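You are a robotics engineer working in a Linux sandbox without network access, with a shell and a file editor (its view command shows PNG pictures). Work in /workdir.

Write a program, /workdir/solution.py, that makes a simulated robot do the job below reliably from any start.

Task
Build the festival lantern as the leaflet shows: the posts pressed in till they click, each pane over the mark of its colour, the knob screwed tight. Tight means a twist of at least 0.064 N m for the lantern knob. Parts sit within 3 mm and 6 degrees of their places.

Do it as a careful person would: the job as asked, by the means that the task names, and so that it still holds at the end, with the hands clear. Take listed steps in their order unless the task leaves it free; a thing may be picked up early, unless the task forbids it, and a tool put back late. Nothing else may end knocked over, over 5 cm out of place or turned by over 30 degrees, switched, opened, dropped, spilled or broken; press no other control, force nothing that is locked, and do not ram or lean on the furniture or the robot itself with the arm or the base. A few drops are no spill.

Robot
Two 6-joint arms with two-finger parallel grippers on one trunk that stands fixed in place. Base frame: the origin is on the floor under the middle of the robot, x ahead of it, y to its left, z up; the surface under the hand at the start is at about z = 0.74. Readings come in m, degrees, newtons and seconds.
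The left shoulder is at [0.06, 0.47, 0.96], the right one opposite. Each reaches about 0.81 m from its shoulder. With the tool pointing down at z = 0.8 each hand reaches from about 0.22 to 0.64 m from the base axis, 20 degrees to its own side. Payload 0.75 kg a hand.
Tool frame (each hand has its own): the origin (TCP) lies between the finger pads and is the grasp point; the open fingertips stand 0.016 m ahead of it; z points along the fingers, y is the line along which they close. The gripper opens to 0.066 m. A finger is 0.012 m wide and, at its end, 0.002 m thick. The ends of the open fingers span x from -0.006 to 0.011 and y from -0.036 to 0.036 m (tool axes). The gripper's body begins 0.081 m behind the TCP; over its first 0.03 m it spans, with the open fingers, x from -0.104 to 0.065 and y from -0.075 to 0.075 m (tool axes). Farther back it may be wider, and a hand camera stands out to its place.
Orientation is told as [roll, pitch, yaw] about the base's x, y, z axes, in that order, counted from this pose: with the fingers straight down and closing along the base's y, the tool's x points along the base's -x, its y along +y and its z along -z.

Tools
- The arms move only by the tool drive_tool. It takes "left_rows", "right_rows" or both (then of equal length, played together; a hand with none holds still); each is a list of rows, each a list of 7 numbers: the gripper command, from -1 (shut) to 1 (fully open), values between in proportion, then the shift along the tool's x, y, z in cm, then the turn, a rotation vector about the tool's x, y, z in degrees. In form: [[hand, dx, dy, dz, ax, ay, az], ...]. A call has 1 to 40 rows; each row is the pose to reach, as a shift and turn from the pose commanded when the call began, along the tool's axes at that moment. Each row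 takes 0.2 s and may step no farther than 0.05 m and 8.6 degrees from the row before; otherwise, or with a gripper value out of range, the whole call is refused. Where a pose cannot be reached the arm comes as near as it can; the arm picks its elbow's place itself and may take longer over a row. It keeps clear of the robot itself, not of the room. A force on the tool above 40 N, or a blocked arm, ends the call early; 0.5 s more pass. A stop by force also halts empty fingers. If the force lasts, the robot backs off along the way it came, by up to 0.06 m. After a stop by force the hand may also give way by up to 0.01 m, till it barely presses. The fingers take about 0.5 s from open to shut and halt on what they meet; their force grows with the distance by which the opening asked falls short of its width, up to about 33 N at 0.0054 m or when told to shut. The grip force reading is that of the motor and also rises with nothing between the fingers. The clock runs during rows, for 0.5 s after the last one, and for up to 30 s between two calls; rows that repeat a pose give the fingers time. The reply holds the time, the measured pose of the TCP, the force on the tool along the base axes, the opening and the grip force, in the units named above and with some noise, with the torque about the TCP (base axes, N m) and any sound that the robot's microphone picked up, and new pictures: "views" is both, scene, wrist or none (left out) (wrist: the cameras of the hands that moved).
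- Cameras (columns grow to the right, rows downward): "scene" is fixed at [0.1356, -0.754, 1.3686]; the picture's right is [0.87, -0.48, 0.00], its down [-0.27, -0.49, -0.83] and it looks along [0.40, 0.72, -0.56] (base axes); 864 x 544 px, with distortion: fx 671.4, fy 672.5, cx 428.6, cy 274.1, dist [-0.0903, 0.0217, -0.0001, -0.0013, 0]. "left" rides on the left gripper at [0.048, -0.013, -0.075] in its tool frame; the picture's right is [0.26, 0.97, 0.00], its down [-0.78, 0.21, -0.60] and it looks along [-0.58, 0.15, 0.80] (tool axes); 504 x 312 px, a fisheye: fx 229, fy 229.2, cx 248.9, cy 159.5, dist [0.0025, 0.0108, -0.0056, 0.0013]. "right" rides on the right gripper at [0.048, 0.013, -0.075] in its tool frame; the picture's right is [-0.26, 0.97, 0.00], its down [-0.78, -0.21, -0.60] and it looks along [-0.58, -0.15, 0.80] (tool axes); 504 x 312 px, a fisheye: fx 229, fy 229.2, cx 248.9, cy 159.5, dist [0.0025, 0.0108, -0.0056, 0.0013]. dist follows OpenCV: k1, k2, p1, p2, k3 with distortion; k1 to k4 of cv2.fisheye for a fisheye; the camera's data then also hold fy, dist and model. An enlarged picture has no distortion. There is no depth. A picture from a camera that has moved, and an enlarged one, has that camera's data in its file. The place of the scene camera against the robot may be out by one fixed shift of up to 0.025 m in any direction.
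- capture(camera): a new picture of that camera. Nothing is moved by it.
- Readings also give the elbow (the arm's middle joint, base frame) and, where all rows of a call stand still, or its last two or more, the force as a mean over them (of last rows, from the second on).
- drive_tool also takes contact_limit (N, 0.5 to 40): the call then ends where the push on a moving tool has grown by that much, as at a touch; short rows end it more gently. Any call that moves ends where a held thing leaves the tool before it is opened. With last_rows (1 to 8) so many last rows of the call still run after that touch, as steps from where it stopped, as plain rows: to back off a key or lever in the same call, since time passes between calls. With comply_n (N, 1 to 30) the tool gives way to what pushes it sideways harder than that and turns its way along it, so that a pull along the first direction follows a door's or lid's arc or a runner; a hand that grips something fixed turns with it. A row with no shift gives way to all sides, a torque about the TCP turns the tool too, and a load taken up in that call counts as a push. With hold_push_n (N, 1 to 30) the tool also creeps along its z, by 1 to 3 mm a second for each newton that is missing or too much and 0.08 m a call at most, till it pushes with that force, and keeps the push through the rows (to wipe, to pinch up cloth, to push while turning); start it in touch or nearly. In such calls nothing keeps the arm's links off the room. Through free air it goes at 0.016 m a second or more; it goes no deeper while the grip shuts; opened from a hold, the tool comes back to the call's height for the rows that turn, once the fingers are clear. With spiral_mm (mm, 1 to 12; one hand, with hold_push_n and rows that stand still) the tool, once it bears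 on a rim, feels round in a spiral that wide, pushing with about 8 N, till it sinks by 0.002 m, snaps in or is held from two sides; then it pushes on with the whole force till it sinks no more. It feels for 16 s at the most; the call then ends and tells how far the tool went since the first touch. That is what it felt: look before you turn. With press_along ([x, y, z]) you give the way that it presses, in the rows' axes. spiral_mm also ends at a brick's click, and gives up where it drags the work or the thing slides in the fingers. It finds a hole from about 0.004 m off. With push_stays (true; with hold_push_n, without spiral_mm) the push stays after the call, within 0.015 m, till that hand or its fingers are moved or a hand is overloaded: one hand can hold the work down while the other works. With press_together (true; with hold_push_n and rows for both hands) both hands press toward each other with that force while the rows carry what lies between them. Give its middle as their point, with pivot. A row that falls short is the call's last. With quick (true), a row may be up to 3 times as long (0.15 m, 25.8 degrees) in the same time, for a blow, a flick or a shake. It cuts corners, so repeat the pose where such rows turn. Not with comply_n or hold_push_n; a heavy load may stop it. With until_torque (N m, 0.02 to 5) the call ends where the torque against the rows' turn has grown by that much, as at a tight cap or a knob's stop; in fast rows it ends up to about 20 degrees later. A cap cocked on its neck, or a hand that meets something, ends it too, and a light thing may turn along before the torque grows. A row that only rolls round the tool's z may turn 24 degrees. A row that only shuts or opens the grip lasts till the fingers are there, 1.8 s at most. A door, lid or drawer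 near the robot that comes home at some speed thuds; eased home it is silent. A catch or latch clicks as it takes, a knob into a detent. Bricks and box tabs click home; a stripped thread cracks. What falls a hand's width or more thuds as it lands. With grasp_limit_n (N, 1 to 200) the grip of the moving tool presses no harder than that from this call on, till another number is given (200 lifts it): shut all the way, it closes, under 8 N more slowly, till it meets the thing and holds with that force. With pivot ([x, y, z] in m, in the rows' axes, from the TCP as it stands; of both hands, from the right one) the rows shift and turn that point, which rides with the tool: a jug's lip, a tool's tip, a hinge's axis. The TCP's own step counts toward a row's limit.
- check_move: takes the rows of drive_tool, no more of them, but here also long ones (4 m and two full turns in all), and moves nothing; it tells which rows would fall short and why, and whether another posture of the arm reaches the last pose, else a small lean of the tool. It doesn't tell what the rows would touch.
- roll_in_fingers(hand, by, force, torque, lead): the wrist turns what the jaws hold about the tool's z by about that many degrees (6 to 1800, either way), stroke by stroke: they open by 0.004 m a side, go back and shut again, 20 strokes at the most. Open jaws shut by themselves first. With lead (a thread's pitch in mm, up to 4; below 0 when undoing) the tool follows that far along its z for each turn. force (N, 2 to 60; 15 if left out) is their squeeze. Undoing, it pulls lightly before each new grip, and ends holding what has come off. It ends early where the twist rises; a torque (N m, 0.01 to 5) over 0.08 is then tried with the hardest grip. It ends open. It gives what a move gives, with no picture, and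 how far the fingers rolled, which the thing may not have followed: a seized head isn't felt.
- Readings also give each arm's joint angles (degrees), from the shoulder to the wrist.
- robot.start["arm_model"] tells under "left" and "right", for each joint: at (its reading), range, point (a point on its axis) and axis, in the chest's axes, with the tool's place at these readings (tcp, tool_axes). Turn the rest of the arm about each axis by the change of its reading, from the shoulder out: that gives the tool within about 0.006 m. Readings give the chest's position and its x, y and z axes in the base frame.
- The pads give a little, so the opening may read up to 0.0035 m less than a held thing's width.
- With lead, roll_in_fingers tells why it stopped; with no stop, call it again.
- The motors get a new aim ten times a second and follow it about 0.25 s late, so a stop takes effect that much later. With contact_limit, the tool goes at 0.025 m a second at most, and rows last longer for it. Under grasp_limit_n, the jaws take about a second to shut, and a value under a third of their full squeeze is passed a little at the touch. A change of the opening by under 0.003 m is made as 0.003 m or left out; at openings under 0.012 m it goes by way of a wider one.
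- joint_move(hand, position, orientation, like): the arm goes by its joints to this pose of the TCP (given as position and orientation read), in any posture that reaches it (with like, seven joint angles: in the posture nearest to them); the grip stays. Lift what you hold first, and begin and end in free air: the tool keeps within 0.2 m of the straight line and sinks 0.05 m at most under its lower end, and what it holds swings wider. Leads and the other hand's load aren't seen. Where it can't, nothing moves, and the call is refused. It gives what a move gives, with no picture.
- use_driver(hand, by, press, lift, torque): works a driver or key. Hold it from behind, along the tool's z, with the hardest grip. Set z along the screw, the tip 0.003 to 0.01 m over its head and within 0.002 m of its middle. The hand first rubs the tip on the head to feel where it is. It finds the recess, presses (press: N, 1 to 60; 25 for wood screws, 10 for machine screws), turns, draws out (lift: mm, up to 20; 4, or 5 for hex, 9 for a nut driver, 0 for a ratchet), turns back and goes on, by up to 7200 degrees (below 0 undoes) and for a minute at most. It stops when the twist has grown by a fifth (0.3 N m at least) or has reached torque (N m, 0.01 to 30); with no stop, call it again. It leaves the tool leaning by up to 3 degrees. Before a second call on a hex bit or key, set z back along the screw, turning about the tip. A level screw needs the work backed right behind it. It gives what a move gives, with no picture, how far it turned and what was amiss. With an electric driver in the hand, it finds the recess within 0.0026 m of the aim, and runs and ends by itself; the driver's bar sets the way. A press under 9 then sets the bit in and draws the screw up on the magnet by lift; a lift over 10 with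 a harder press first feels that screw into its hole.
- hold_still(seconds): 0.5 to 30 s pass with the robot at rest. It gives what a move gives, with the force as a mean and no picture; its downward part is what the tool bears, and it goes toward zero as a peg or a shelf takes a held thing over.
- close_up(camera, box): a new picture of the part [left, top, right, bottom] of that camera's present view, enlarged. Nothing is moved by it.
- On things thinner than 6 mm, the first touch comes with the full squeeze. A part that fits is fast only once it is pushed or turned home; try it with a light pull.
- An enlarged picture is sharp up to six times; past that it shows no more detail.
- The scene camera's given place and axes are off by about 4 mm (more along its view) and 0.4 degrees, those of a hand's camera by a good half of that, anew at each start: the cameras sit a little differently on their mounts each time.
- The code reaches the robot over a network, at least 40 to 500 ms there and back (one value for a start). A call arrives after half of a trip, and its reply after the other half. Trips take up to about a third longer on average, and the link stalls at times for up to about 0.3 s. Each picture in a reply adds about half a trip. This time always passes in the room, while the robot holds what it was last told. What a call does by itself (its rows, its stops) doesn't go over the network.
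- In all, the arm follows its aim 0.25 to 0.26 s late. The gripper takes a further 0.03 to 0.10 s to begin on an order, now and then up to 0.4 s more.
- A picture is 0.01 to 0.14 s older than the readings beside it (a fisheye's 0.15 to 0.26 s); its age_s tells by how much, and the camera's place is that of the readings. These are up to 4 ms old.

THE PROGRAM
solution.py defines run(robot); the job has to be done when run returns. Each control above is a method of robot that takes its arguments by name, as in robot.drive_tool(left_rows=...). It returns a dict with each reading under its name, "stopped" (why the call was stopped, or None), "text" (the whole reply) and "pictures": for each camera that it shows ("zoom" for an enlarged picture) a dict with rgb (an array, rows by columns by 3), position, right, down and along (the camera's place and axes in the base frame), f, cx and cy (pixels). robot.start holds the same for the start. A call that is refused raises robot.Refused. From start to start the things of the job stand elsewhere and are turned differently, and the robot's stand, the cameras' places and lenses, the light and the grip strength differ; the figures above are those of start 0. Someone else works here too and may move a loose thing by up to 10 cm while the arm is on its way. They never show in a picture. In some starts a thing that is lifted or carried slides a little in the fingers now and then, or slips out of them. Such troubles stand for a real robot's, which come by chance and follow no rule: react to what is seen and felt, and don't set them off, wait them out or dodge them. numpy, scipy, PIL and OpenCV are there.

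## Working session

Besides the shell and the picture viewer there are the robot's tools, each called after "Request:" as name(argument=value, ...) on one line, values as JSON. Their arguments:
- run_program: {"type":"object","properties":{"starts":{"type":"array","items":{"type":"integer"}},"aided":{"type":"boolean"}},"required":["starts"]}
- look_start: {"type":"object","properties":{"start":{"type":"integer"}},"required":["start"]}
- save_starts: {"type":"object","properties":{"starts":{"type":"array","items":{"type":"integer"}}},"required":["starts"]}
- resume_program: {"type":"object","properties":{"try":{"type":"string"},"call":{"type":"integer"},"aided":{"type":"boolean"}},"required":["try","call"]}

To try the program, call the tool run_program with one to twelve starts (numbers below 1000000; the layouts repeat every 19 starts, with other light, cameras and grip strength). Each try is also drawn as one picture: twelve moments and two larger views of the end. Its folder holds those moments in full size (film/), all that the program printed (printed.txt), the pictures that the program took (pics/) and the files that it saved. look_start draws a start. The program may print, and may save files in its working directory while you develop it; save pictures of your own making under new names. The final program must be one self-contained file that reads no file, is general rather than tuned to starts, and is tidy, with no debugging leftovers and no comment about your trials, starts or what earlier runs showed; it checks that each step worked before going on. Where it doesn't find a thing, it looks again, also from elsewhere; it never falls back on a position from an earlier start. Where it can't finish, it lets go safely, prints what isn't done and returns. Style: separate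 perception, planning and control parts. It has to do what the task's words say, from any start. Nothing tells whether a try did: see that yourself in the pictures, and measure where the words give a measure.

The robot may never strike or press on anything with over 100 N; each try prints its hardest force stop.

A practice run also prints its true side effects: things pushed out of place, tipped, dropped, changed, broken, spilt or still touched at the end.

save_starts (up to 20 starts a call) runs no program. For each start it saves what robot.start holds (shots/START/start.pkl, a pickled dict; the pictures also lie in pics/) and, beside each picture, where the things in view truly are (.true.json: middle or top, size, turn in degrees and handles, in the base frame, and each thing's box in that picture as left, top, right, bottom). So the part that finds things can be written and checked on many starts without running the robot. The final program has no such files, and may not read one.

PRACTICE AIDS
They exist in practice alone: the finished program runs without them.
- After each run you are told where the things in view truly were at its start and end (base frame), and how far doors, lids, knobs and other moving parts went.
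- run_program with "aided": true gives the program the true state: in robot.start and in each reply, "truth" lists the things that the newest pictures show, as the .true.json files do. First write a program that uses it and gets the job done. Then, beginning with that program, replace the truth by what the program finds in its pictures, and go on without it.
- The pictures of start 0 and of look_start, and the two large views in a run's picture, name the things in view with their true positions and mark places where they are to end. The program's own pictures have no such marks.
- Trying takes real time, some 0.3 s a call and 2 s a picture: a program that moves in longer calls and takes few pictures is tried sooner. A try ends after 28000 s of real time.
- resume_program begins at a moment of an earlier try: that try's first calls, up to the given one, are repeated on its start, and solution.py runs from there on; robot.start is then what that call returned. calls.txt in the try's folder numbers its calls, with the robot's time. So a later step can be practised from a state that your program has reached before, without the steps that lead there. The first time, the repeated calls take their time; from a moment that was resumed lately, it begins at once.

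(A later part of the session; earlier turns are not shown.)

```bash
cd /workdir && cat dev/src/h_job.py
```

```text
# ======================================================================================
# The job
# ======================================================================================

HOVER = 5 * MM
KNOB_TORQUE = 0.11
MOST_TURN = 100 * DEG          # by which the lantern is turned in one haul
PRESS_FORCES = (13, 18, 23, 27, 31)
SLIDES = np.array([-15, -12, -9, -6, -3, 3, 6]) * MM           # how a part may have slid in the fingers
# Where a seat is tried, one time after the other: away from the shoulder and to the side.
MISSES = np.array([(0, 0, 0), (-0.7, 0, 0), (1.3, 0, 0), (-2, 0, 0), (0, 1.5, 0), (0, -1.5, 0)]) * MM
NOWHERE = shift(5, 0, 0)


class Job:
    """The steps of the leaflet."""

    def __init__(self, robot):
        self.robot, self.world = robot, World()
        self.arms = {side: Arm(robot, side) for side in ("left", "right")}
        self.look = Lookout(self.arms, self.world)
        self.base, self.tray, self.rack, self.candle, self.ring, self.dome, self.knob = (
            self.world.add(kind, NOWHERE) for kind in ("base", "tray", "rack", "candle", "ring", "dome", "knob"))
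        self.posts = [self.world.add("post", upright((RACK_PITCH * k, 0, 0.019), 30 * DEG), self.rack) for k in range(6)]
        self.panes = [self.world.add("pane", upright((RACK_PITCH * k, 0.12, TRAY_FLOOR), 90 * DEG), self.rack) for k in range(6)]
        for part in self.posts + self.panes:
            part.slot = part.local
        self.steps = [("looking over the table", "survey"), ("drawing the base near", "fetch_base"), ("the candle", "set_candle"),
                      *[("a post", "set_post"), ("pressing a post in", "press_post")] * 6,
                      *[("a pane", "set_pane")] * 6, ("the ring", "set_ring"), ("the dome", "set_dome"), ("the knob", "set_knob"),
                      ("screwing the knob tight", "tighten_knob"), ("clearing the hands", "clear_hands")]
        self.side, self.place, self.front = "right", None, None     # the arm at work; where the lantern stands, and which bay faces left
        self.part, self.seat = None, None                           # the part that is being put in, and where
        self.last_post, self.clicks = None, 0

    # ---- getting ready

    def survey(self):
        for arm in self.arms.values():
            arm.anchor()
        right = self.look.call("right")
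        self.look.find_base(right, self.base)
        self.look.calibrate(right, self.base)
        left = self.look.call("left")
        self.look.calibrate(left, self.base)
        self.look.find_rack(left, self.rack)
        self.look.read_colours(left, self.rack)
        self.look.search(self.look.call("right"), [self.tray, self.ring, self.dome, self.candle, self.knob])
        self.world.floor = TABLE

    def fetch_base(self):
        """Slides the base to where both arms reach it, with an orange mark toward the left arm."""
        left, right = self.arms["left"].chain, self.arms["right"].chain
        if self.place is None:
            self.place = choose_work_place(*self.look.free_table(self.base), self.base.position - UP * BASE_HEIGHT, left, right)
        self.front = self.first_front = min((k for k in range(6) if MARK_COLOURS[k] == "orange"), key=lambda k: abs(self.turn_to_face(k)))
        self.arrange_lantern(7 * MM, 10 * DEG)
        self.look.placing += 1
        for arm in self.arms.values():
            if self.look.count_sightings(arm) < 4:
                self.look.calibrate(self.look.call(arm.side), self.base)

    def turn_to_face(self, bay):
        """The turn of the lantern that brings a bay round to the left arm."""
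        return wrap(bearing(self.arms["left"].chain.shoulder - self.place) - yaw_of(self.base.pose) - bearing(bay_pose(bay)[:3, 3]))

    def arrange_lantern(self, most_shift, most_turn):
        """Sees to it that the lantern stands in its place, with its front toward the left arm."""
        for _ in range(6):
            move = (self.place - self.base.position) * [1, 1, 0]
            angle = self.turn_to_face(self.front) if most_turn < np.pi else 0.0
            if norm(move) < most_shift and abs(angle) < most_turn:
                return
            angles = [angle] + [-angle] * int(abs(angle) > 160 * DEG)
            self.haul(move, np.clip(angles, -MOST_TURN, MOST_TURN))

    def haul(self, move, angles):
        """Slides the lantern over the table and turns it by one of the angles, or as much of the way as an arm can."""
        grips, handling = lantern_grips(self.world.on(self.base))
        clearance = Clearance(self.world, handling.opening, ignore=self.world.family(self.base))
        for share in (1, 0.6, 0.3):
            options = [(*choose_haul(arm.chain, clearance, grips, haul_poses(self.base.pose, move * share, angle * share)),
                        arm.side, angle) for arm in self.arms.values() if not self.world.on(arm) for angle in angles]
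            cost, grip, side, angle = min(options, key=lambda option: option[0])
            if grip is not None:
                break
        else:
            raise Trouble("no hand can move the lantern")
        arm = self.call(side)
        self.grasp(arm, self.base, grip, handling.opening, 0.04)
        if arm.grips(handling.width):
            arm.drag([pose @ grip for pose in haul_poses(self.base.pose, move * share, angle * share)[1:]])
            moved = arm.pose @ inv(grip)
            self.base.put(upright((*moved[:2, 3], self.base.position[2]), yaw_of(moved)))
        self.release(arm, handling.opening, 0.04)
        self.find_hauled_lantern(arm, shift(*apply(grip, PAD) * [1, 1, 0]), np.sign(angle))

    def find_hauled_lantern(self, arm, pivot, sense):
        """Measures the lantern after a haul, in which it may have lagged about the place where it was held."""
        picture, hauled = self.look.close_up(arm, self.base, 16), self.base.pose
        for lag in (2, 9, 16):
            self.base.put(hauled @ pivot @ upright((0, 0, 0), -sense * lag * DEG) @ inv(pivot))
            if self.look.measure(arm, self.base, spread_of((2, 2, 1), (0.3, 0.3, 2), pivot), picture):
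                return
        self.base.put(hauled)
        raise Upset("the lantern did not follow the hand")

    # ---- handling a part

    def call(self, side):
        self.side = side
        return self.look.call(side)

    def find_lantern(self, arm, spread=spread_of((2, 2, 0.7), (0.25, 0.25, 1.5))):
        """Measures the lantern from where the hand is. Returns the picture."""
        picture = self.look.close_up(arm, self.base)
        if not self.look.measure(arm, self.base, spread, picture):
            raise Upset("the lantern is not where it was")
        return picture

    def grasp(self, arm, thing, grip, opening, rise):
        """Comes down over a thing, looking at it on the way, and shuts the fingers."""
        arm.set_opening(opening)
        self.look.go(arm, arm.chain.joints(shift(z=rise) @ thing.pose @ grip))
        shifts = (2.5, 2.5, 2.5 if thing.holder is None and thing is not self.base else 1.2)
        if not self.look.measure(arm, thing, loose_spread(thing.kind, shifts, tilt=0.3 if thing is self.base else 1.5)):
            raise Upset(f"the {thing.kind} is not where it was")
        target = thing.pose @ grip
        arm.slide(shift(z=rise - 8 * MM) @ target)
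        arm.slide(shift(z=8 * MM) @ target, 8 * MM)
        arm.settle(PAD, apply(target, PAD), 1 * MM, 4)
        arm.sink(PAD, apply(target, PAD))
        arm.move_fingers(0)

    def release(self, arm, opening, rise):
        arm.relax()
        arm.move_fingers(opening)
        arm.rise(rise)

    def take(self, arm, thing, seat):
        handling = HANDLING[thing.kind]
        grip = choose_grip(arm.chain, self.world, thing, self.base.pose @ seat)
        if grip is None:
            raise Trouble(f"the {thing.kind} is out of reach")
        self.grasp(arm, thing, grip, handling.opening, rise_over(thing.shape, grip))
        if not arm.grips(handling.width):
            thing.failed_grips.append(arm.pose[:3, 1])
            self.release(arm, handling.opening, rise_over(thing.shape, grip))
            raise Upset(f"the fingers missed the {thing.kind}")
        inside = norm((thing.position - self.base.position)[:2]) < 0.08
        thing.home = thing.home or (thing.holder, thing.local)
        thing.put(thing.pose, arm)
        thing.local[1, 3] -= apply(thing.local, apply(grip, PAD))[1]
        arm.slide(shift(z=handling.lift) @ arm.pose, free=False)
        if inside:
            self.look.withdraw(arm)

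    def measure_held(self, arm, thing):
        """Finds out how a part lies in the fingers."""
        if not arm.grips(HANDLING[thing.kind].width):
            raise Upset(f"the {thing.kind} has left the fingers")
        pad = inv(thing.local) @ shift(*PAD)
        picture = self.look.close_up(arm, thing, 14)
        for shifts, turns in (((1.5, 0.7, 2), (1, 2, 2)), ((4, 1, 6), (2, 6, 4))):
            if self.look.measure(arm, thing, spread_of(shifts, turns, pad), picture, SLIDES):
                return
        raise Upset(f"the {thing.kind} is not in the fingers")

    def line_up(self, arm, thing, seat):
        """Brings a held part right over its seat. Returns the seat, turned as the part is."""
        handling = HANDLING[thing.kind]
        clearance = Clearance(self.world, handling.opening, ignore=[thing])
        self.measure_held(arm, thing)
        pose = choose_seat(arm.chain, clearance, handling, self.base.pose @ seat, thing.local)[1]
        if pose is None:
            raise Trouble(f"the seat of the {thing.kind} is out of reach")
        seat = inv(self.base.pose) @ pose

        def tool(height):
            return shift(z=handling.depth + height) @ self.base.pose @ seat @ inv(thing.local)

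        self.look.go(arm, arm.chain.joints(tool(handling.watch)))
        picture = self.find_lantern(arm)
        if thing is self.knob:
            self.look.measure(arm, self.dome, spread_of((1.2, 1.2, 0.2), (0.2, 0.2, 0.05)), picture)
            seat[:2, 3] = self.dome.local[:2, 3]
        self.measure_held(arm, thing)
        arm.slide(tool(handling.watch - 4 * MM))
        arm.slide(tool(HOVER + 5 * MM * (thing.kind == "pane")), 3 * MM)
        return seat

    def enter(self, arm, thing, seat):
        """Leads a part's foot into the mouth of its seat. Tells whether it went in."""
        handling = HANDLING[thing.kind]
        tip = apply(thing.local, handling.foot)
        mouth = apply(self.base.pose @ seat, handling.foot) + UP * handling.depth
        arm.settle(tip, mouth - UP * (0.3 if thing.kind == "post" else 1) * MM)
        for depth in (5, 8) if thing.kind == "post" else (3,):
            arm.sink(tip, mouth - UP * depth * MM)
            if thing.kind != "post" or self.height(thing, seat) < handling.depth - 2 * MM:
                return True
        return False

    def height(self, thing, seat):
        foot = HANDLING[thing.kind].foot
        return apply(thing.pose, foot)[2] - apply(self.base.pose @ seat, foot)[2]

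    def lower(self, arm, thing, seat):
        """Lowers a part all the way into its seat. Tells whether it got there."""
        handling = HANDLING[thing.kind]
        tip, target = apply(thing.local, handling.foot), self.base.pose @ seat @ inv(thing.local)
        if not self.enter(arm, thing, seat):
            return False
        if thing.kind == "pane":
            arm.dip(shift(z=handling.depth - 15 * MM) @ target, tip, free=False)
            if self.height(thing, seat) > handling.depth - 7 * MM:
                return False
            arm.slide(shift(z=3 * MM) @ target, 4 * MM, free=False)
            return self.height(thing, seat) < 12 * MM and self.in_grooves(arm, thing, seat)
        arm.dip(shift(z=-1 * MM) @ target, tip, free=False)
        if thing.kind == "post" and self.height(thing, seat) > 8 * MM:
            return False
        arm.press(tip, [10 if thing.kind == "post" else 3])
        return self.height(thing, seat) < 3 * MM

    def in_grooves(self, arm, pane, seat):
        """Tells whether a pane that is still held stands between the middles of its two posts."""
        if not self.look.measure(arm, self.base, spread_of((3, 3, 1), (0.3, 0.3, 2))):
            return False
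        corners = apply(inv(self.base.pose @ seat) @ pane.pose, [(-0.025, 0, 0.1), (0.025, 0, 0.1)])
        return np.abs(corners[:, 1]).max() < 4 * MM

    def sits_right(self, arm, thing, seat, picture=None):
        """Tells whether a part is seen in its seat. If it is, it counts as part of the lantern from now on."""
        before = thing.pose, thing.holder
        thing.put(self.base.pose @ seat, self.base)
        seen = self.look.measure(arm, thing, loose_spread(thing.kind, (1, 1, 2), 1.5, 1), picture)
        miss = gap(self.base.pose @ seat, thing.pose)
        right = seen and norm(miss[:2]) < 3 * MM and abs(miss[2]) < 4 * MM and norm(miss[3:5]) < 4 * DEG
        thing.put(*((self.base.pose @ seat, self.base) if right else before))
        return right

    def check_seated(self, arm, thing, seat):
        if not self.sits_right(arm, thing, seat, self.find_lantern(arm)):
            raise Upset(f"the {thing.kind} does not sit right")

    def put_in(self, arm, thing):
        """Puts a held part in its seat and lets go of it."""
        handling = HANDLING[thing.kind]
        for miss in MISSES:
            self.seat = seat = self.line_up(arm, thing, self.seat)
            aside = turn(UP * (bearing(self.base.position - arm.chain.shoulder) - yaw_of(self.base.pose))) @ miss
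            if self.lower(arm, thing, shift(*aside) @ seat):
                break
            arm.rise(handling.depth + handling.watch - self.height(thing, seat), free=False)
        else:
            raise Trouble(f"the {thing.kind} does not go in")
        rise = rise_over(thing.shape, inv(thing.local)) + 0.01
        thing.put(self.base.pose @ seat, self.base)
        self.release(arm, handling.opening, rise)
        self.check_seated(arm, thing, seat)

    def mount(self, side, thing, seat):
        """Takes a part and puts it in its seat, which is given in the base's frame. Goes on where a setback left it."""
        if thing is not self.part:
            self.part, self.seat = thing, seat
        if thing.holder is not self.base:
            shoulder = self.arms[side].chain.shoulder
            farther = norm(self.base.position - shoulder) > norm(self.place + UP * BASE_HEIGHT - shoulder) + 0.015
            self.arrange_lantern(12 * MM if farther else np.inf, 25 * DEG if thing.kind == "pane" else np.inf)
            arm = self.call(side)
            if thing.holder is not arm:
                self.take(arm, thing, self.seat)
            self.put_in(arm, thing)
        self.part = None

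    # ---- the parts

    def set_candle(self):
        self.mount("right", self.candle, shift(z=-RECESS))

    def set_post(self):
        """Puts the next post in the empty socket that is farthest from the left arm."""
        if self.part is None:
            self.last_post, self.clicks = self.world.on(self.rack, "post")[0], self.count_clicks()
        taken = [post.local[:3, 3] for post in self.world.on(self.base, "post") if post is not self.last_post]
        empty = [seat for seat in map(socket_pose, range(6)) if all(norm(seat[:3, 3] - place) > 0.02 for place in taken)]
        shoulder = self.arms["left"].chain.shoulder
        self.mount("left", self.last_post, max(empty, key=lambda seat: norm((self.base.pose @ seat)[:3, 3] - shoulder)))

    def count_clicks(self):
        return sum(arm.clicks for arm in self.arms.values())

    def press_post(self):
        """Presses the last post till it clicks, with the fingertips round its pin and on its shoulder."""
        post, opening = self.last_post, 13 * MM
        seat, clearance = post.local, Clearance(self.world, opening, ignore=[post])
        for _ in range(3):
            if self.count_clicks() > self.clicks:
                return
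            options = [(*choose_touch(arm.chain, clearance, post, PIN_GRIPS), arm.side) for arm in self.arms.values()]
            _, grip, side = min(options, key=lambda option: option[0] + (option[2] != self.side))
            if grip is None:
                raise Trouble("the post is out of reach")
            arm = self.call(side)
            self.grasp(arm, post, grip, opening, rise_over(POST, grip))
            if arm.grips(8 * MM):
                arm.press(FINGERTIP, PRESS_FORCES)
            self.release(arm, 30 * MM, rise_over(POST, grip) + 0.01)
            self.check_seated(arm, post, seat)
        if self.count_clicks() == self.clicks:
            raise Trouble("the post does not click")

    def set_pane(self):
        """Fills the three bays that face the left arm; then the lantern is turned half round for the other three."""
        count = sum(pane is not self.part for pane in self.world.on(self.base, "pane"))
        front = self.first_front + 3 * (count // 3)
        bay = (front + (0, 1, -1)[count % 3]) % 6
        if count == 3 and self.part is None:
            self.front = front
            self.arrange_lantern(12 * MM, 12 * DEG)
        self.mount("left", self.part or next(pane for pane in self.world.on(self.rack, "pane") if pane.colour == MARK_COLOURS[bay]),
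                   bay_pose(bay))

    def set_ring(self):
        self.mount("right", self.ring, shift(z=POST_BODY))

    def set_dome(self):
        self.mount("right", self.dome, shift(z=POST_BODY + RING_HEIGHT - SPIGOT))

    def set_knob(self):
        self.mount("right", self.knob, self.dome.local @ shift(z=THREAD_TOP))

    def knob_gap(self, arm):
        """Measures how far the knob still stands over the dome's neck."""
        self.find_lantern(arm)
        picture = arm.close_up(apply(self.knob.pose, KNOB.corners), 25)
        if not self.look.measure(arm, self.knob, spread_of((1, 1, 1.5), (0.3, 0.3, 0.05)), picture):
            raise Upset("the knob is not on the dome")
        return self.knob.local[2, 3] - self.dome.local[2, 3] - NECK_TOP

    def tighten_knob(self):
        """Screws the knob on stroke by stroke. Bearing down keeps the dome from turning with it."""
        arm, handling = self.call("right"), HANDLING["knob"]
        postures = (arm.chain.joints(self.knob.pose @ grip) for grip in handling.grips)
        q = min((q for q in postures if q is not None), key=lambda q: q[ROLL], default=None)
        if q is None:
            raise Trouble("the knob is out of reach")
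        grip = inv(self.knob.pose) @ arm.chain.pose(q)
        self.grasp(arm, self.knob, grip, handling.opening, rise_over(KNOB, grip))
        stops, force, least = 0, 9.0, np.inf
        for _ in range(16):
            if not arm.grips(handling.width):
                raise Upset("the fingers missed the knob")
            stops = stops + 1 if arm.screw(force, KNOB_TORQUE, (4 if stops else 15) * DEG) else 0
            arm.move_fingers(handling.opening)
            arm.roll(-ROLL_END, 22 * DEG)
            space = self.knob_gap(arm)
            if stops > 1 and space < 2.8 * MM:
                return self.release(arm, handling.opening, rise_over(KNOB, grip))
            if not stops and space > least - 0.2 * MM:
                force = min(force + 1.5, 14)
            least = min(least, space)
            middle = (self.knob.pose @ grip)[:3, 3]
            arm.settle(np.zeros(3), middle, 1.2 * MM, 3)
            if abs(arm.pose[2, 3] - middle[2]) > 1.5 * MM:
                arm.sink(np.zeros(3), middle)
            arm.move_fingers(0)
        raise Trouble("the knob does not come tight")

    def clear_hands(self):
        for arm in self.arms.values():
            self.look.park(arm)

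    # ---- setbacks

    def take_stock(self):
        """Lifts the hand that was at work, and finds the lantern and the part again."""
        arm, part = self.arms[self.side], self.part
        last = None if part is None else part.pose
        held = part is not None and part.holder in self.arms.values() and part.holder.grips(HANDLING[part.kind].width)
        if part is not None and not held:
            part.put(NOWHERE)
        if not self.world.on(arm) and arm.grip < -0.99:
            arm.move_fingers(min(arm.opening + 0.02, FULL_OPENING))
        self.look.withdraw(arm, 0.03)
        if self.place is None:
            return
        self.look.view(arm, self.base.position, 0.3, 0, 10)
        if not self.look.measure(arm, self.base, spread_of((3, 3, 1), (0.3, 0.3, 3))):
            self.look.search(arm, [self.base], [self.base.position])
        if part is not None and not held:
            self.find_part(arm, part, last)

    def find_part(self, arm, part, last):
        """Looks for the part in its seat, where it came from and all over the table."""
        if part.home and self.sits_right(arm, part, self.seat):
            return
        if part.kind in PATTERNS:
            return self.look.search(arm, [part], [last[:3, 3]])
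        self.look.find_rack(self.call("left"), self.rack, [apply(self.rack.pose, RACK_MIDDLE)])
        part.put(self.rack.pose @ part.slot, self.rack)
        if self.look.measure(self.arms["left"], part, loose_spread(part.kind, 1.5)):
            return
        part.put(NOWHERE)
        for place in (last[:3, 3], (last[:3, 3] + self.base.position) / 2, self.base.position, self.rack.position + (0.1, 0.05, 0)):
            for roll in (0, 50):
                if self.look.view(arm, np.r_[place[:2], TABLE], 0.33, roll):
                    arm.capture()
        raise Trouble(f"the {part.kind} is lost")

    def work(self):
        setbacks = 0
        while self.steps:
            try:
                if setbacks:
                    self.take_stock()
                getattr(self, self.steps[0][1])()
            except Upset as upset:
                setbacks += 1
                if setbacks > 4:
                    raise
            else:
                self.steps.pop(0)
                setbacks = 0


def run(robot):
    Job(robot).work()
```

```bash
cd /workdir && cat dev/src/e_world.py dev/src/g_look.py
```

```text
class Thing:
    """A shape at a pose. It rides with its holder: another thing, an arm or nothing."""

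    def __init__(self, kind, pose, holder=None):
        self.kind, self.shape, self.local, self.holder = kind, SHAPES[kind], pose, holder
        self.colour, self.home = None, None
        self.failed_grips = []           # the lines along which the fingers have closed on it in vain

    @property
    def pose(self):
        return self.local if self.holder is None else self.holder.pose @ self.local

    @property
    def position(self):
        return self.pose[:3, 3]

    def put(self, pose, holder=None):
        self.holder, self.local = holder, pose if holder is None else inv(holder.pose) @ pose


class World:
    """All things whose places are known."""

    def __init__(self):
        self.things = [Thing("robot", np.eye(4))]
        self.floor = TABLE + 0.145       # the hands stay above all that may stand there, till it has been seen

    def add(self, kind, pose, holder=None):
        self.things.append(Thing(kind, pose, holder))
        return self.things[-1]

    def on(self, holder, kind=None):
        return [thing for thing in self.things if thing.holder is holder and kind in (None, thing.kind)]

    def family(self, thing):
        return [thing, *self.on(thing)]

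    def landmarks(self, thing):
        """The parts on a thing that help to place it. The bare marks tell more than the first few posts."""
        parts = [part for part in self.on(thing) if part.kind not in ROUND_KINDS]
        return parts if thing.kind == "rack" or len(parts) >= 6 else []

    def group(self, thing):
        return Group([(thing.shape, np.eye(4))] + [(part.shape, part.local) for part in self.landmarks(thing)])

    def scenery(self, without=()):
        return [(thing.shape, thing.pose) for thing in self.things if thing not in without]


class Clearance:
    """Tells how far a hand and its load stay from the table and from the things not ignored."""

    def __init__(self, world, openings, load=None, ignore=()):
        """The fingers may move between the openings. load is a shape with its pose in the tool's frame."""
        self.cloud = np.vstack([apply(pose, shape.cloud) for shape, pose in world.scenery(ignore)])
        parts = [(Solid(np.vstack([solid.corners + (0, side * opening / 2, 0) for opening in np.ravel(openings)])), np.eye(4))
                 for finger, side in zip(FINGERS, (1, -1)) for solid in finger.solids]
        parts += [(solid, np.eye(4)) for solid in HAND.solids]
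        if load:
            parts.append((load[0].hull, load[1]))
        self.planes = [solid.planes @ inv(pose) for solid, pose in parts]
        corners = [apply(pose, solid.corners) for solid, pose in parts]
        self.bounds = [(c.min(0) - 0.03, c.max(0) + 0.03) for c in corners]
        self.corners, self.floor = np.vstack(corners), world.floor

    def __call__(self, tool):
        corners = apply(tool, self.corners)
        room = min(corners[:, 2].min() - self.floor, 0.03)
        near = self.cloud[self.cloud[:, 2] > corners[:, 2].min() - 0.03]
        local = apply(inv(tool), near[norm(near - tool[:3, 3], axis=1) < 0.3])
        for planes, (low, high) in zip(self.planes, self.bounds):
            points = local[np.all((local > low) & (local < high), axis=1)]
            if len(points):
                room = min(room, (points @ planes[:, :3].T + planes[:, 3]).max(1).min())
        return room


ROUTE_MARGIN = 0.018


def plan_route(chain, clearance, q, goal):
    """Joint angles along a way between two postures that keeps clear of everything, or None."""
    ends = [chain.pose(q), chain.pose(goal)]
    rooms = [clearance(end) for end in ends]

    def free_leg(a, b):
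        path = chain.swing(a, b)
        for before, after in zip([a] + path, path):
            for pose in (chain.pose((before + after) / 2), chain.pose(after)):
                need = min(room - 2 * MM + 0.25 * norm(pose[:3, 3] - end[:3, 3]) for end, room in zip(ends, rooms))
                if clearance(pose) < min(need, ROUTE_MARGIN):
                    return None
        return path

    def through(vias):
        stops, path = [q, *vias, goal], []
        for a, b in zip(stops, stops[1:]):
            leg = None if b is None else free_leg(a, b)
            if leg is None:
                return None
            path += leg + leg[-1:]
        return path

    def raised(seed, z):
        pose = chain.pose(seed)
        pose[2, 3] = max(pose[2, 3], z)
        inward = unit((chain.shoulder - pose[:3, 3]) * [1, 1, 0])
        options = (chain.joints(frame(position=inward * back) @ pose, seed) for back in np.arange(0, 0.13, 0.01))
        return next((option for option in options if option is not None), None)

    def proposals():
        yield []
        for z in np.arange(min(end[2, 3] for end in ends) + 0.03, 1.13, 0.025):
            yield [raised(end, z) for end, pose in zip((q, goal), ends) if pose[2, 3] < z]
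        random = np.random.default_rng(0)
        for _ in range(150):
            seeds = [q + (goal - q) * share for share in np.sort(random.random(random.integers(1, 3)))]
            yield [chain.joints(frame(position=random.normal((0, 0, 0.05), 0.06)) @ chain.pose(seed), seed)
                   for seed in seeds]

    return next((path for path in map(through, proposals()) if path), None)


def view_posture(chain, target, distance, roll=0.0, tilt=0.0, lean=0.0, off=22 * DEG):
    """Joint angles at which the camera sees a point from a distance, so far off the tool's axis, or None."""
    rotation = tool_rotation(bearing(target - chain.shoulder) + roll, tilt, lean)
    sight = chain.mount[:3, 3] * [1, 0, 1] + distance * np.array([-np.sin(off), 0, np.cos(off)])
    return chain.joints(frame(rotation, target - rotation @ sight))




def free_view(chain, clearance, target, distance, *angles):
    """Like view_posture, but from farther off where the hand would otherwise come near to something."""
    for more in np.arange(0, 0.2, 0.025):
        q = view_posture(chain, target, distance + more, *angles)
        if q is not None and clearance(chain.pose(q)) > 0.025:
            return q
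    return None


def grips_at(point, yaws, tilts, spot=PAD):
    """Poses of the tool, in a thing's frame, with a spot of the tool at a point. Takes millimetres and degrees."""
    return [frame(tool_rotation(yaw * DEG, tilt * DEG), np.array(point) * MM) @ shift(*-spot)
            for tilt in tilts for yaw in yaws]


def turned(poses, angles):
    return [upright((0, 0, 0), angle * DEG) @ pose for angle in angles for pose in poses]


class Handling:
    """How one kind of part is taken and put in. Lengths are given in millimetres.

    width is what the fingers close on and opening how far they open for it; angles are the turns that
    leave the part as it was; foot is its lowest point and depth how far that goes into the seat;
    lift frees it from where it stood, and watch is the height from which the seat shows past it.
    """

    def __init__(self, grips, width, opening, angles=(), depth=0, lift=0, watch=0, foot=0, spare_grips=()):
        self.grips, self.spare_grips, self.angles = grips, spare_grips, angles
        self.width, self.opening, self.depth, self.lift, self.watch = np.array([width, opening, depth, lift, watch]) * MM
        self.foot = UP * foot * MM


ROUND, SIXFOLD, TWOFOLD = range(0, 360, 20), range(0, 360, 60), (0, 180)
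HANDLING = {
    "candle": Handling(grips_at((0, 0, 31), ROUND, (15, 25, 35)), 38, 62, ROUND, 6, 25, 25),
    "post": Handling(grips_at((0, 0, 82), range(30, 390, 60), (0, 12, 22, 32)), 17, 38, SIXFOLD, 13, 32, 15, foot=-13),
    "pane": Handling(turned([grip for tilt in (0, 12, -12, 24, -24) for grip in grips_at((tilt / 3, 0, 92), [0], [tilt])],
                            TWOFOLD), 3, 24, TWOFOLD, 106, 30, 20),
    "ring": Handling(turned(grips_at((0, 54.8, 7), TWOFOLD, (0, 12, -12)), SIXFOLD), 29, 52, SIXFOLD, 10, 25, 20),
    "dome": Handling(grips_at((0, 0, 48), ROUND, (0, 12, 24, 34)), 23, 48, ROUND, 6, 25, 25),
    "knob": Handling(turned(grips_at((-PAD[0] / MM, 0, 9.5), [0], [0]), ROUND), 24, 44, ROUND, 5, 25, 42,
                     spare_grips=grips_at((0, 0, 15.5), ROUND, [0])),
    "base": Handling(turned(grips_at((0, 48.1, -2), TWOFOLD, (0, 15, -15)), SIXFOLD), 57, 66),
}
PIN_GRIPS = grips_at((0, 0, POST_BODY / MM - 1), range(30, 390, 60), (0, 12, 22), FINGERTIP)


def lantern_grips(parts):
    """The grips by which the lantern, with these parts on it, is best drawn over the table, and their handling."""
    panes, posts, candles, rings, domes = ([part.local for part in parts if part.kind == kind]
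                                           for kind in ("pane", "post", "candle", "ring", "dome"))
    for kind, tops in (("dome", domes), ("ring", rings)):
        if tops:
            return [tops[0] @ grip for grip in HANDLING[kind].grips], HANDLING[kind]
    if panes:
        return [pane @ grip for pane in panes for grip in grips_at((0, 0, 92), TWOFOLD, [0])], HANDLING["pane"]
    if posts:
        return [upright(post[:3, 3], bearing(post[:3, 3])) @ grip
                for post in posts for grip in grips_at((0, 0, 99), (90, 270), [0])], HANDLING["post"]
    if candles:
        return grips_at((0, 0, 14), ROUND, (0, 15)), HANDLING["candle"]
    return HANDLING["base"].grips, HANDLING["base"]


def rise_over(shape, grip):
    """How far above a grip the fingertips are clear of the thing."""
    return shape.corners[:, 2].max() - apply(grip, PAD)[2] + 0.02


def strain(q):
    """How awkward a posture is: near 0 for an easy one."""
    if q is None:
        return np.inf
    degrees = q / DEG
    return (max(52 - degrees[2], 0) / 14) ** 2 + (max(40 - degrees[4], 0) / 18) ** 2 + (degrees[3] / 45) ** 2 + (degrees[5] / 130) ** 2


def calibration_postures(chain, clearance, base, count):
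    """Postures that show the base and differ as much as they can; the plainest one comes first."""
    pool = []
    for angles in itertools.product((0, 40, -40, 80, -80), (10, -12, 28), (0, 25, -25)):
        q = free_view(chain, clearance, base[:3, 3], 0.25, *np.array(angles) * DEG)
        eye = None if q is None else (chain.pose(q) @ chain.mount)[:3, 3]
        if strain(q) < 2.5 and ROBOT_PLATE.hides(eye, apply(base, BASE.corners), 0.01).mean() < 0.2:
            pool.append(q)
    chosen = pool[:1]
    while len(chosen) < min(count, len(pool)):
        chosen.append(max(pool, key=lambda q: min(norm((q - other) * [1, 1, 1, 1.5, 1, 0.7]) for other in chosen)))
    return chosen[:1] + sorted(chosen[1:], key=lambda q: q[5])


def strain_over(chain, pose, rise):
    """The strain of going straight up and down between a pose and a height above it."""
    low = chain.joints(pose)
    return np.inf if low is None else max(strain(low), strain(chain.joints(shift(z=rise) @ pose, low)))


def slant(grip, scale):
    return ((np.pi - tilt_of(grip)) / scale) ** 2


def crowding(room):
    return np.inf if room < 1.5 * MM else (max(9 * MM - room, 0) / (5 * MM)) ** 2


def choose_seat(chain, clearance, handling, seat, held):
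    """The easiest of the ways in which a part held like this fits its seat: the cost and the part's pose."""
    best = (np.inf, None)
    for angle in handling.angles:
        pose = seat @ upright((0, 0, 0), angle * DEG)
        cost = strain_over(chain, pose @ inv(held), handling.depth + handling.watch)
        if cost < best[0]:
            best = min(best, (cost + crowding(clearance(pose @ inv(held))), pose), key=lambda option: option[0])
    return best


def choose_grip(chain, world, thing, seat):
    """The grip by which a part is most easily taken and put in its seat, or None."""
    handling = HANDLING[thing.kind]
    clearance = Clearance(world, (handling.width, handling.opening), ignore=[thing])

    def first_cost(grip):
        pose = thing.pose @ grip
        shunned = sum(3 * (pose[:3, 1] @ axis) ** 8 for axis in thing.failed_grips)
        return strain_over(chain, pose, max(rise_over(thing.shape, grip), handling.lift)) + slant(grip, 35 * DEG) + shunned

    best = (np.inf, None)
    for grips in (handling.grips, handling.spare_grips):
        for cost, grip in sorted(((first_cost(grip), grip) for grip in grips), key=lambda option: option[0]):
            if cost < best[0]:
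                cost += crowding(clearance(thing.pose @ grip))
            if cost < best[0]:
                cost += choose_seat(chain, clearance, handling, seat, inv(grip))[0]
            if cost < best[0]:
                best = (cost, grip)
        if best[1] is not None:
            break
    return best[1]


def choose_touch(chain, clearance, thing, grips):
    """The easiest of these grips on a thing that stays where it is: the cost and the grip."""
    options = [(strain_over(chain, thing.pose @ grip, rise_over(thing.shape, grip)) + slant(grip, 20 * DEG), grip)
               for grip in grips]
    return min(((cost + crowding(clearance(thing.pose @ grip)), grip) for cost, grip in options if cost < np.inf),
               key=lambda option: option[0], default=(np.inf, None))


def haul_poses(start, move, angle):
    count = int(max(norm(move) / (6 * MM), abs(angle) / (4 * DEG))) + 2
    return [upright(start[:3, 3] + move * share, yaw_of(start) + angle * share) for share in np.linspace(0, 1, count)]


def choose_haul(chain, clearance, grips, poses):
    """The easiest grip by which the lantern can be drawn through these poses: the cost and the grip."""
    best = (np.inf, None)
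    for grip in grips:
        cost, q = strain_over(chain, poses[0] @ grip, 0.04) + slant(grip, 20 * DEG), None
        worst = strain_over(chain, poses[-1] @ grip, 0.04)
        for pose in poses[::3]:
            if cost + worst < best[0]:
                q = chain.joints(pose @ grip, q)
                worst = max(worst, strain(q) + crowding(clearance(pose @ grip)))
        if cost + worst < best[0]:
            best = (cost + worst, grip)
    return best


def choose_work_place(grid, room, base, left, right):
    """A place for the lantern that both arms reach well, and to which the base can slide over bare table."""
    def away(chain):
        return norm((grid - chain.shoulder)[..., :2], axis=2)

    cost = (2 * np.maximum(away(right) - 0.525, 0) + np.maximum(away(left) - 0.55, 0) + np.maximum(0.29 - grid[..., 0], 0)
            + 3 * np.maximum(0.094 - room, 0) + 0.02 * norm(grid - base, axis=2))
    start = np.array(np.unravel_index(norm(grid - base, axis=2).argmin(), cost.shape))
    least = min(room[tuple(start)], 0.084)
    for cell in zip(*np.unravel_index(np.argsort(cost, axis=None), cost.shape)):
        if room[tuple(np.linspace(start, cell, 30).round().astype(int).T)].min() >= least:
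            return grid[cell]

# ======================================================================================
# Looking
# ======================================================================================

# The places on the table at which each hand looks when it searches.
SEARCH_PLACES = {"right": [(0.33, -0.27), (0.52, -0.2), (0.5, -0.48), (0.38, -0.05), (0.3, -0.55)],
                 "left": [(0.42, 0.22), (0.38, 0.05), (0.45, 0.4)]}
# For each kind of thing: the height of its frame over the table, and the least score and share that count as seen.
SIGNS = {"base": (22 * MM, 0.25, 0.56), "rack": (0, 0.3, 0.55), "tray": (0, 0.25, 0.4), "candle": (2 * MM, 0.3, 0.65),
         "ring": (12 * MM, 0.4, 0.5), "dome": (3 * MM, 0.5, 0.5), "knob": (2 * MM, 0.45, 0.5), "post": (PEG, 0.5, 0.5),
         "pane": (0, 0.5, 0.76)}


def loose_spread(kind, shifts, turn=3.0, tilt=1.0):
    """The uncertainty of a thing that stands somewhere; the turn of a round one does not matter."""
    return spread_of(shifts, (tilt, tilt, 0.05 if kind in ROUND_KINDS else turn))


class Lookout:
    """Moves the hand cameras about, and keeps the world up to date by what they see."""

    def __init__(self, arms, world):
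        self.arms, self.world = arms, world
        self.sightings, self.placing = [], 0
        self.table_pictures = []

    def clearance(self, arm):
        held = self.world.on(arm)
        load = (held[0].shape, held[0].local) if held else None
        return Clearance(self.world, max(arm.opening, (arm.grip + 1) / 2 * FULL_OPENING), load, held)

    def withdraw(self, arm, least=0.0):
        """Lifts a hand straight up till it is clear of everything, or as far as it can."""
        clearance, target = self.clearance(arm), None
        for height in np.arange(0.01, 0.17, 0.01):
            if arm.chain.line(arm.q, shift(z=height) @ arm.pose, 0.02) is None:
                break
            target = shift(z=height) @ arm.pose
            if height >= least and clearance(target) > 0.015:
                break
        if target is not None:
            arm.slide(target, 8 * MM, free=False)

    def go(self, arm, q):
        """Takes a hand, with what it holds, to a posture by a free way."""
        if not arm.anchored:
            arm.anchor()
        path = None if q is None else plan_route(arm.chain, self.clearance(arm), arm.q, q)
        if path is None:
            raise Upset(f"the {arm.side} hand finds no free way")
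        arm.travel(path)

    def view(self, arm, target, distance, roll=0, tilt=0):
        """Takes a hand to where it sees a point. Tells whether it can."""
        if not self.world.on(arm):
            arm.set_opening(FULL_OPENING)
        q = free_view(arm.chain, self.clearance(arm), target, distance, roll * DEG, tilt * DEG)
        if q is not None:
            self.go(arm, q)
        return q is not None

    def park(self, arm):
        side = 1 if arm.side == "left" else -1
        self.go(arm, arm.chain.joints(frame(tool_rotation(side * 10 * DEG), (0.36, side * 0.52, 1.04))))

    def call(self, side):
        """The arm of one side, with the other one out of its way."""
        for arm in self.arms.values():
            if arm.side != side and abs(arm.pose[1, 3]) < 0.49:
                self.park(arm)
        return self.arms[side]

    def close_up(self, arm, thing, border=8):
        return arm.close_up(apply(thing.pose, self.world.group(thing).corners), border)

    def fit(self, picture, thing, spread, slides=()):
        others = self.world.scenery([thing, *self.world.landmarks(thing)])
        return fit_slid(picture, self.world.group(thing), thing.pose, spread, others, slides)

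    def measure(self, arm, thing, spread, picture=None, slides=()):
        """Places a thing exactly by a close-up. Tells whether it was there."""
        fit = self.fit(picture or self.close_up(arm, thing), thing, spread, slides)
        seen = fit.share > SIGNS[thing.kind][2] - 0.01 * len(self.world.on(thing, "pane")) and fit.count > 8
        if seen:
            thing.put(fit.pose, thing.holder)
        return seen

    def recognise(self, arm, view, thing, tries=3):
        """Looks for a thing in a wide picture, and makes sure of it by a close-up. Tells whether it was found."""
        height, least_score, least_share = SIGNS[thing.kind]
        before, parts, fits = thing.pose, self.world.on(thing), []
        tilt = 0.3 if thing.kind in ("base", "rack") else 1
        for score, pose in view.spot(pattern_with(thing.kind, height, parts), tries):
            thing.put(shift(z=height) @ pose)
            if thing.kind == "base" and len(parts) < 8 and abs(wrap(yaw_of(pose) - yaw_of(before))) > np.pi / 2:
                thing.put(thing.pose @ upright((0, 0, 0), np.pi))
            if score > least_score and view.picture.shows(apply(thing.pose, thing.shape.corners)).mean() > 0.6:
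                fits.append((score, self.fit(view.picture, thing, loose_spread(thing.kind, (3, 3, 2), tilt=tilt))))
        for _, fit in sorted(fits, key=lambda found: -found[0] - found[1].share)[:2]:
            thing.put(fit.pose)
            if fit.share > 0.7 * least_share and self.measure(arm, thing, loose_spread(thing.kind, 2, 1.5, 1.5 * tilt)):
                return True
        thing.put(before)
        return False

    def search(self, arm, things, near=()):
        """Looks from one place after the other till all these things are found."""
        missing = list(things)
        for roll, distance in ((0, 0.4), (50, 0.33), (-50, 0.33), (0, 0.27)):
            for place in [*near, *SEARCH_PLACES[arm.side]]:
                if not self.view(arm, np.array([*place[:2], TABLE]), distance, roll):
                    continue
                self.table_pictures.append(arm.capture())
                view = TopView(self.table_pictures[-1], others=[(ROBOT_PLATE, np.eye(4))])
                missing = [thing for thing in missing if not self.recognise(arm, view, thing)]
                if not missing:
                    return
        raise Trouble("cannot find the " + " and the ".join(thing.kind for thing in missing))

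    def spot_base(self, picture, base):
        """Finds the base in a picture whose own pose is only roughly known."""
        score, pose = TopView(picture, others=[(ROBOT_PLATE, np.eye(4))]).spot(PATTERNS["base"], 1)[0]
        pose = shift(z=BASE_HEIGHT) @ pose
        if abs(wrap(yaw_of(pose) - yaw_of(base.pose))) > np.pi / 2:
            pose = pose @ upright((0, 0, 0), np.pi)
        fit = fit_pose([picture], BASE, pose, spread_of((3, 3, 10), 3), [(ROBOT_PLATE, np.eye(4))])
        found = score > 0.45 and fit.share > 0.6
        if found:
            base.put(fit.pose)
        return found

    def find_base(self, arm, base):
        if self.spot_base(arm.capture(), base):
            return
        for place in [(0.38, -0.05), (0.38, -0.2), (0.42, 0.05), *SEARCH_PLACES[arm.side]]:
            if self.view(arm, np.array([*place, TABLE]), 0.36, 0, 10) and self.spot_base(arm.capture(), base):
                return
        raise Trouble("cannot find the base")

    def count_sightings(self, arm):
        return sum(sighting[0] == arm.side for sighting in self.sightings)

    def calibrate(self, arm, base):
        """Sights the base from several sides, to learn where the arm and its camera truly are."""
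        chains = {side: one.chain for side, one in self.arms.items()}
        arm.set_opening(FULL_OPENING)
        for q in calibration_postures(arm.chain, Clearance(self.world, FULL_OPENING), base.pose, 5):
            self.go(arm, q)
            self.table_pictures.append(arm.capture())
            before, spotted = base.pose, self.spot_base(self.table_pictures[-1], base)
            if norm((base.position - before[:3, 3])[:2]) > (45 if self.count_sightings(arm) < 2 else 22) * MM:
                before, self.placing = base.pose, self.placing + 1
            picture = self.close_up(arm, base)
            fit = self.fit(picture, base, spread_of(2, 1) if spotted else spread_of(4, 1.5))
            base.put(before)
            if fit.share > SIGNS["base"][2]:
                self.sightings.append((arm.side, picture.q, inv(picture.pose) @ fit.pose, self.placing))
                base.put(calibrate(chains, self.sightings)[self.placing])

    def find_rack(self, arm, rack, near=()):
        """Finds the rack, and makes sure that its row is not taken for one that begins some places earlier or later."""
        self.search(arm, [rack], near)
        for _ in range(4):
            self.view(arm, apply(rack.pose, RACK_MIDDLE), 0.36)
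            picture, pose, fits = self.close_up(arm, rack, 40), rack.pose, []
            for places in (0, -1, 1):
                rack.put(pose @ shift(x=places * RACK_PITCH))
                fits.append(self.fit(picture, rack, loose_spread("rack", 2, 1, 0.5)))
            best = max(fits, key=lambda fit: fit.share)
            rack.put(best.pose)
            if best is fits[0]:
                return

    def read_colours(self, arm, rack):
        """Tells the panes in the rack by their colours, two of each."""
        panes = self.world.on(rack, "pane")
        for roll in (None, 0, 40, -40):
            if roll is not None and not self.view(arm, panes[2].position + UP * 0.08, 0.3, roll, 15):
                continue
            picture = arm.close_up(np.vstack([apply(pane.pose, PANE.corners) for pane in panes]))
            for pane in panes:
                pane.colour = pane_colour(picture, pane.pose, self.world.scenery([pane])) or pane.colour
            if sorted(str(pane.colour) for pane in panes) == sorted(MARK_COLOURS):
                return
        raise Trouble("cannot tell the colours of the panes")

    def free_table(self, base):
        """The grid over the table and the room at each of its cells, by the pictures taken so far."""
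        for picture in self.table_pictures:
            picture.pose = picture.chain.pose(picture.q) @ picture.chain.mount
        views = [TopView(picture, others=[(ROBOT_PLATE, np.eye(4))]) for picture in self.table_pictures]
        return views[0].grid, free_table(views, base.position - UP * BASE_HEIGHT)
```

```bash
cd /workdir && cat dev/src/f_arm.py
```

```text
# ======================================================================================
# Control
# ======================================================================================

STIFFNESS = np.array([250.0, 320.0, 180.0, 60.0, 135.0, 60.0])     # N m for each radian
PLAY = np.array([0.12, 0.7, 0.4, 0.25, 0.3, 0.2]) * DEG            # how far friction lets a joint trail
WAIST, SHOULDER, ELBOW, WRIST, ROLL = 0, 1, 2, 4, 5
ROLL_END = 165 * DEG


class Arm:
    """Drives one arm in joint space, making up for the sag and the friction of its joints."""

    def __init__(self, robot, side):
        self.robot, self.side = robot, side
        self.chain = Chain(robot.start, side)
        self.lens = Lens(robot.start["pictures"][side])
        sag = np.array([0.0, 1.1, 0.45, 0.0, 0.0, 0.0]) * DEG
        self.lag = np.array([sag - PLAY, sag + PLAY])     # angle less command, when turning up and down
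        self.wrist_lag = -0.15 * DEG                      # the same after the wrist has taken a run-up
        self.grip, self.clicks = 1.0, 0
        self.absorb(robot.start)
        self.cast_off()

    def absorb(self, reply):
        """Takes over the readings of a reply."""
        def reading(name):
            return np.array(reply[f"{self.side}_{name}"], float)

        rotation = Rotation.from_euler("xyz", reading("orientation"), degrees=True).as_matrix() @ FINGERS_DOWN
        self.measured = frame(rotation, reading("position"))
        self.q = self.chain.sharpen(reading("joint angles")[JOINTS] * DEG, self.measured, 0.03 * DEG)
        self.opening = float(reading("gripper_width"))
        self.clicks += any(sound in str(reply.get("heard")) for sound in ("snap", "click"))
        self.reply = reply

    @property
    def pose(self):
        return self.chain.pose(self.q)

    def anchor(self):
        """Makes a short joint move, after which the commanded pose is known exactly."""
        like = self.reply[f"{self.side}_joint angles"]
        for step in [(0, 0, 0.015), (0, 0, 0), (0.02, 0, 0), (0, 0, -0.01), (0.02, 0, -0.01)]:
            target = shift(*step) @ self.measured
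            angles = Rotation.from_matrix(target[:3, :3] @ FINGERS_DOWN).as_euler("xyz", degrees=True)
            try:
                self.absorb(self.robot.joint_move(hand=self.side, position=target[:3, 3].tolist(),
                                                  orientation=angles.tolist(), like=like))
            except self.robot.Refused:
                continue
            aim = self.chain.read_joints(target, self.q)
            if aim is not None:
                self.aim, self.anchored = aim, True
                return
        self.cast_off()

    def cast_off(self):
        """Guesses the commands, at the start and after a stop."""
        self.aim, self.anchored = self.q - self.lag.mean(0), False

    def play(self, rows, aim, **options):
        """Sends rows that end at these commanded joint angles. Returns why the arm was stopped, or None."""
        reply = self.robot.drive_tool(**{f"{self.side}_rows": [[self.grip, *map(float, row)] for row in rows]}, **options)
        self.absorb(reply)
        self.aim = aim
        stopped = reply["stopped"] or next((text for name, text in reply.items() if "out of reach" in name), None)
        if stopped:
            self.cast_off()
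        return stopped

    def drive(self, aims):
        """Goes through commanded joint angles, one row for each or more."""
        steps, last = [], self.aim
        for aim in aims:
            move = gap(self.chain.read_pose(last), self.chain.read_pose(aim))
            count = int(np.ceil(max(norm(move[:3]) / 0.045, norm(move[3:]) / (7.8 * DEG), 1)))
            steps += [last + (aim - last) * (i + 1) / count for i in range(count)]
            last = aim
        while steps:
            origin = inv(self.chain.read_pose(self.aim))
            moves = (untwist(origin @ self.chain.read_pose(aim)) for aim in steps[:40])
            rows = [np.r_[move[:3] * 100, move[3:] / DEG]
                    for move in itertools.takewhile(lambda move: norm(move[3:]) < 165 * DEG, moves)]
            stopped = self.play(rows, steps[len(rows) - 1])
            if stopped:
                raise Upset(stopped)
            steps = steps[len(rows):]

    def roll(self, angle, step, **options):
        """Turns the last joint alone to an angle. Returns why the arm was stopped, or None."""
        turns = np.linspace(0, angle - self.aim[ROLL], int(abs(angle - self.aim[ROLL]) / step) + 2)[1:]
        sense = np.sign(self.chain.axes[ROLL] @ self.chain.tool[:3, 2])
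        return self.play([(0, 0, 0, 0, 0, sense * part / DEG) for part in turns], np.r_[self.aim[:ROLL], angle], **options)

    def travel(self, path):
        """Goes briskly along a path of joint angles, to within a few millimetres."""
        self.drive([q - self.lag.mean(0) for q in path])

    def creep(self, path, free=True):
        """Goes slowly along a path, each command leading its joint by the lag that was last seen.

        free tells that nothing is touched on the way, so that the lag can be learnt from it.
        """
        aims, aim, turned, sense = [], self.aim, self.q, np.zeros(6)
        for q in path:
            moving = np.abs(q - turned) > 0.03 * DEG
            sense, turned = np.where(moving, np.sign(q - turned), sense), np.where(moving, q, turned)
            aim = np.select([sense > 0, sense < 0], q - self.lag, aim)
            aims.append(aim)
        self.drive(aims + aims[-1:])
        if free and self.anchored:
            miss = np.clip(self.q - path[-1], -0.5 * DEG, 0.5 * DEG)
            self.lag += miss * np.array([sense > 0, sense < 0]) * np.where(miss * sense < 0, 0.8, 0.5)

    def slide(self, target, step=5 * MM, **options):
        """Creeps straight to a pose."""
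        path = self.chain.line(self.q, target, step)
        if path is None:
            raise Upset(f"the {self.side} hand cannot reach on")
        self.creep(path, **options)

    def rise(self, height, step=8 * MM, **options):
        """Goes straight up or, where that is out of reach, up and back toward the shoulder."""
        inward = unit((self.chain.shoulder - self.pose[:3, 3]) * [1, 1, 0])
        targets = [frame(position=(UP + inward * back) * height) @ self.pose for back in (0, 0.15, 0.3, 0.5, 0.8)]
        self.slide(next((one for one in targets if self.chain.line(self.q, one, step)), targets[0]), step, **options)

    def drag(self, poses):
        """Draws a load through these poses as far as they can be reached, and makes up for what the arm trails."""
        path = [self.q]
        for pose in poses:
            q = self.chain.joints(pose, path[-1])
            if q is None:
                break
            path.append(q)
        self.creep(path, free=False)
        self.drive([self.aim + (path[-1] - self.q) * share for share in (0.3, 0.6, 0.9, 0.9)])

    def eased_aim(self):
        """Commands at which the joints rest in the middle of their play."""
        return self.aim + np.clip(self.q - self.lag.mean(0) - self.aim, -PLAY, PLAY)

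    def steps_to(self, tip, goal):
        """The turns of waist, shoulder and wrist that bring the tip, a point of the tool, to a goal."""
        joints, q = [WAIST, SHOULDER, WRIST], self.q.copy()
        for _ in range(2):
            point = apply(self.chain.pose(q), tip)
            q[joints] += np.linalg.solve(self.chain.jacobian(q, point)[:3, joints], goal - point)
        return q - self.q

    def settle(self, tip, goal, tolerance=0.6 * MM, tries=10):
        """Sets waist and wrist so that the shoulder alone would take the tip to the goal. Returns the miss.

        The other joints rest, since they move in jerks. The wrist does so too, unless it takes a run-up.
        """
        aim = self.eased_aim()
        for attempt in range(tries + 1):
            steps = self.steps_to(tip, goal)
            misses = np.abs(steps) * norm(self.chain.jacobian(self.q, apply(self.pose, tip))[:2], axis=0)
            miss = np.hypot(misses[WAIST], misses[WRIST])
            if miss < tolerance * (1 + 0.08 * attempt) or attempt == tries:
                return miss
            wanted, aims = self.q + steps, []
            waist, wrist = misses[[WAIST, WRIST]] > 0.6 * tolerance
            sense = int(steps[WAIST] < 0)
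            if waist:
                aim[WAIST] = wanted[WAIST] - self.lag[sense, WAIST]
            if wrist:
                aim[WRIST] = wanted[WRIST] - self.wrist_lag
                aims = [aim - 0.9 * DEG * (np.arange(6) == WRIST)] * 2
            self.drive(aims + [aim.copy()])
            error = np.clip(self.q - wanted, -0.3 * DEG, 0.3 * DEG)
            self.lag[sense, WAIST] += 0.45 * error[WAIST] * waist
            self.wrist_lag += 0.35 * error[WRIST] * wrist

    def sink(self, tip, goal):
        """Takes the tip to the goal's height by the shoulder alone."""
        step = self.steps_to(tip, goal)[SHOULDER]
        aim = self.eased_aim()
        first, last = aim[SHOULDER], self.q[SHOULDER] + step - self.lag[int(step < 0), SHOULDER]
        self.drive([np.where(np.arange(6) == SHOULDER, angle, aim) for angle in [*np.linspace(first, last, 6), last]])

    def dip(self, target, tip, step=2 * MM, **options):
        """Creeps a short way to a pose with the elbow at rest, since the elbow moves in jerks."""
        start, path = apply(self.pose, tip), [self.q]
        way = apply(target, tip) - start
        count = int(norm(way) / step) + 1
        for left in np.arange(count - 1, -1, -1) / count:
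            path.append(self.chain.nudge(path[-1], shift(z=-way[2] * left) @ target, tip, [ELBOW]))
        self.creep(path[1:], **options)

    def bear_down(self, tip, force, start):
        """Adds to the commands at the start what makes the tip push straight down with a force."""
        aim = start - self.chain.jacobian(self.q, apply(self.pose, tip))[2] * force / STIFFNESS
        self.drive([self.aim + (aim - self.aim) * share for share in (0.25, 0.5, 0.75, 1, 1)])

    def press(self, tip, forces):
        """Presses the tip down with one force after the other, till something clicks."""
        start, clicks = self.eased_aim(), self.clicks
        for force in forces:
            if self.clicks == clicks:
                self.bear_down(tip, force, start)
        self.relax()

    def screw(self, force, torque, step):
        """Bears down and rolls on as far as the wrist can. Tells whether the twist reached the torque."""
        self.bear_down(np.zeros(3), force, self.eased_aim())
        stopped = self.roll(min(ROLL_END, self.aim[ROLL] + 39 * step), step, until_torque=torque)
        if stopped and "torque" not in stopped:
            raise Upset(stopped)
        self.relax()
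        return bool(stopped)

    def relax(self):
        aim = self.q - self.lag.mean(0)
        self.drive([(self.aim + aim) / 2, aim])

    def set_opening(self, opening):
        self.grip = float(np.clip(2 * opening / FULL_OPENING - 1, -1, 1))

    def move_fingers(self, opening):
        self.set_opening(opening)
        self.drive([self.aim] * 2)

    def grips(self, width):
        """Whether the fingers are shut on something of about this width."""
        return self.grip < -0.99 and max(width - 3.5 * MM, 0.25 * width) < self.opening < width + 1.3 * MM

    def fingers(self, pose=None, opening=None):
        """The two fingers as shapes with their poses."""
        pose = self.pose if pose is None else pose
        half = (self.opening if opening is None else opening) / 2
        return [(FINGERS[0], pose @ shift(y=half)), (FINGERS[1], pose @ shift(y=-half))]

    def as_picture(self, data):
        self.q = self.chain.sharpen(self.q, camera_pose(data) @ inv(self.chain.given_mount), 0.005 * DEG)
        picture = Picture(data, self.pose @ self.chain.mount, self.fingers())
        picture.chain, picture.q = self.chain, self.q
        return picture

    def capture(self):
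        return self.as_picture(self.robot.capture(camera=self.side)["pictures"][self.side])

    def close_up(self, points, border=4):
        """An enlarged picture of the part of the view in which these points lie."""
        pixels = self.lens.project(apply(inv(self.pose @ self.chain.mount), points))
        low = np.clip(pixels.min(0) - border, 0, self.lens.size - 30)
        high = np.clip(pixels.max(0) + border, low + 30, self.lens.size)
        reply = self.robot.close_up(camera=self.side, box=[int(v) for v in (*low, *high)])
        return self.as_picture(reply["pictures"]["zoom"])
```

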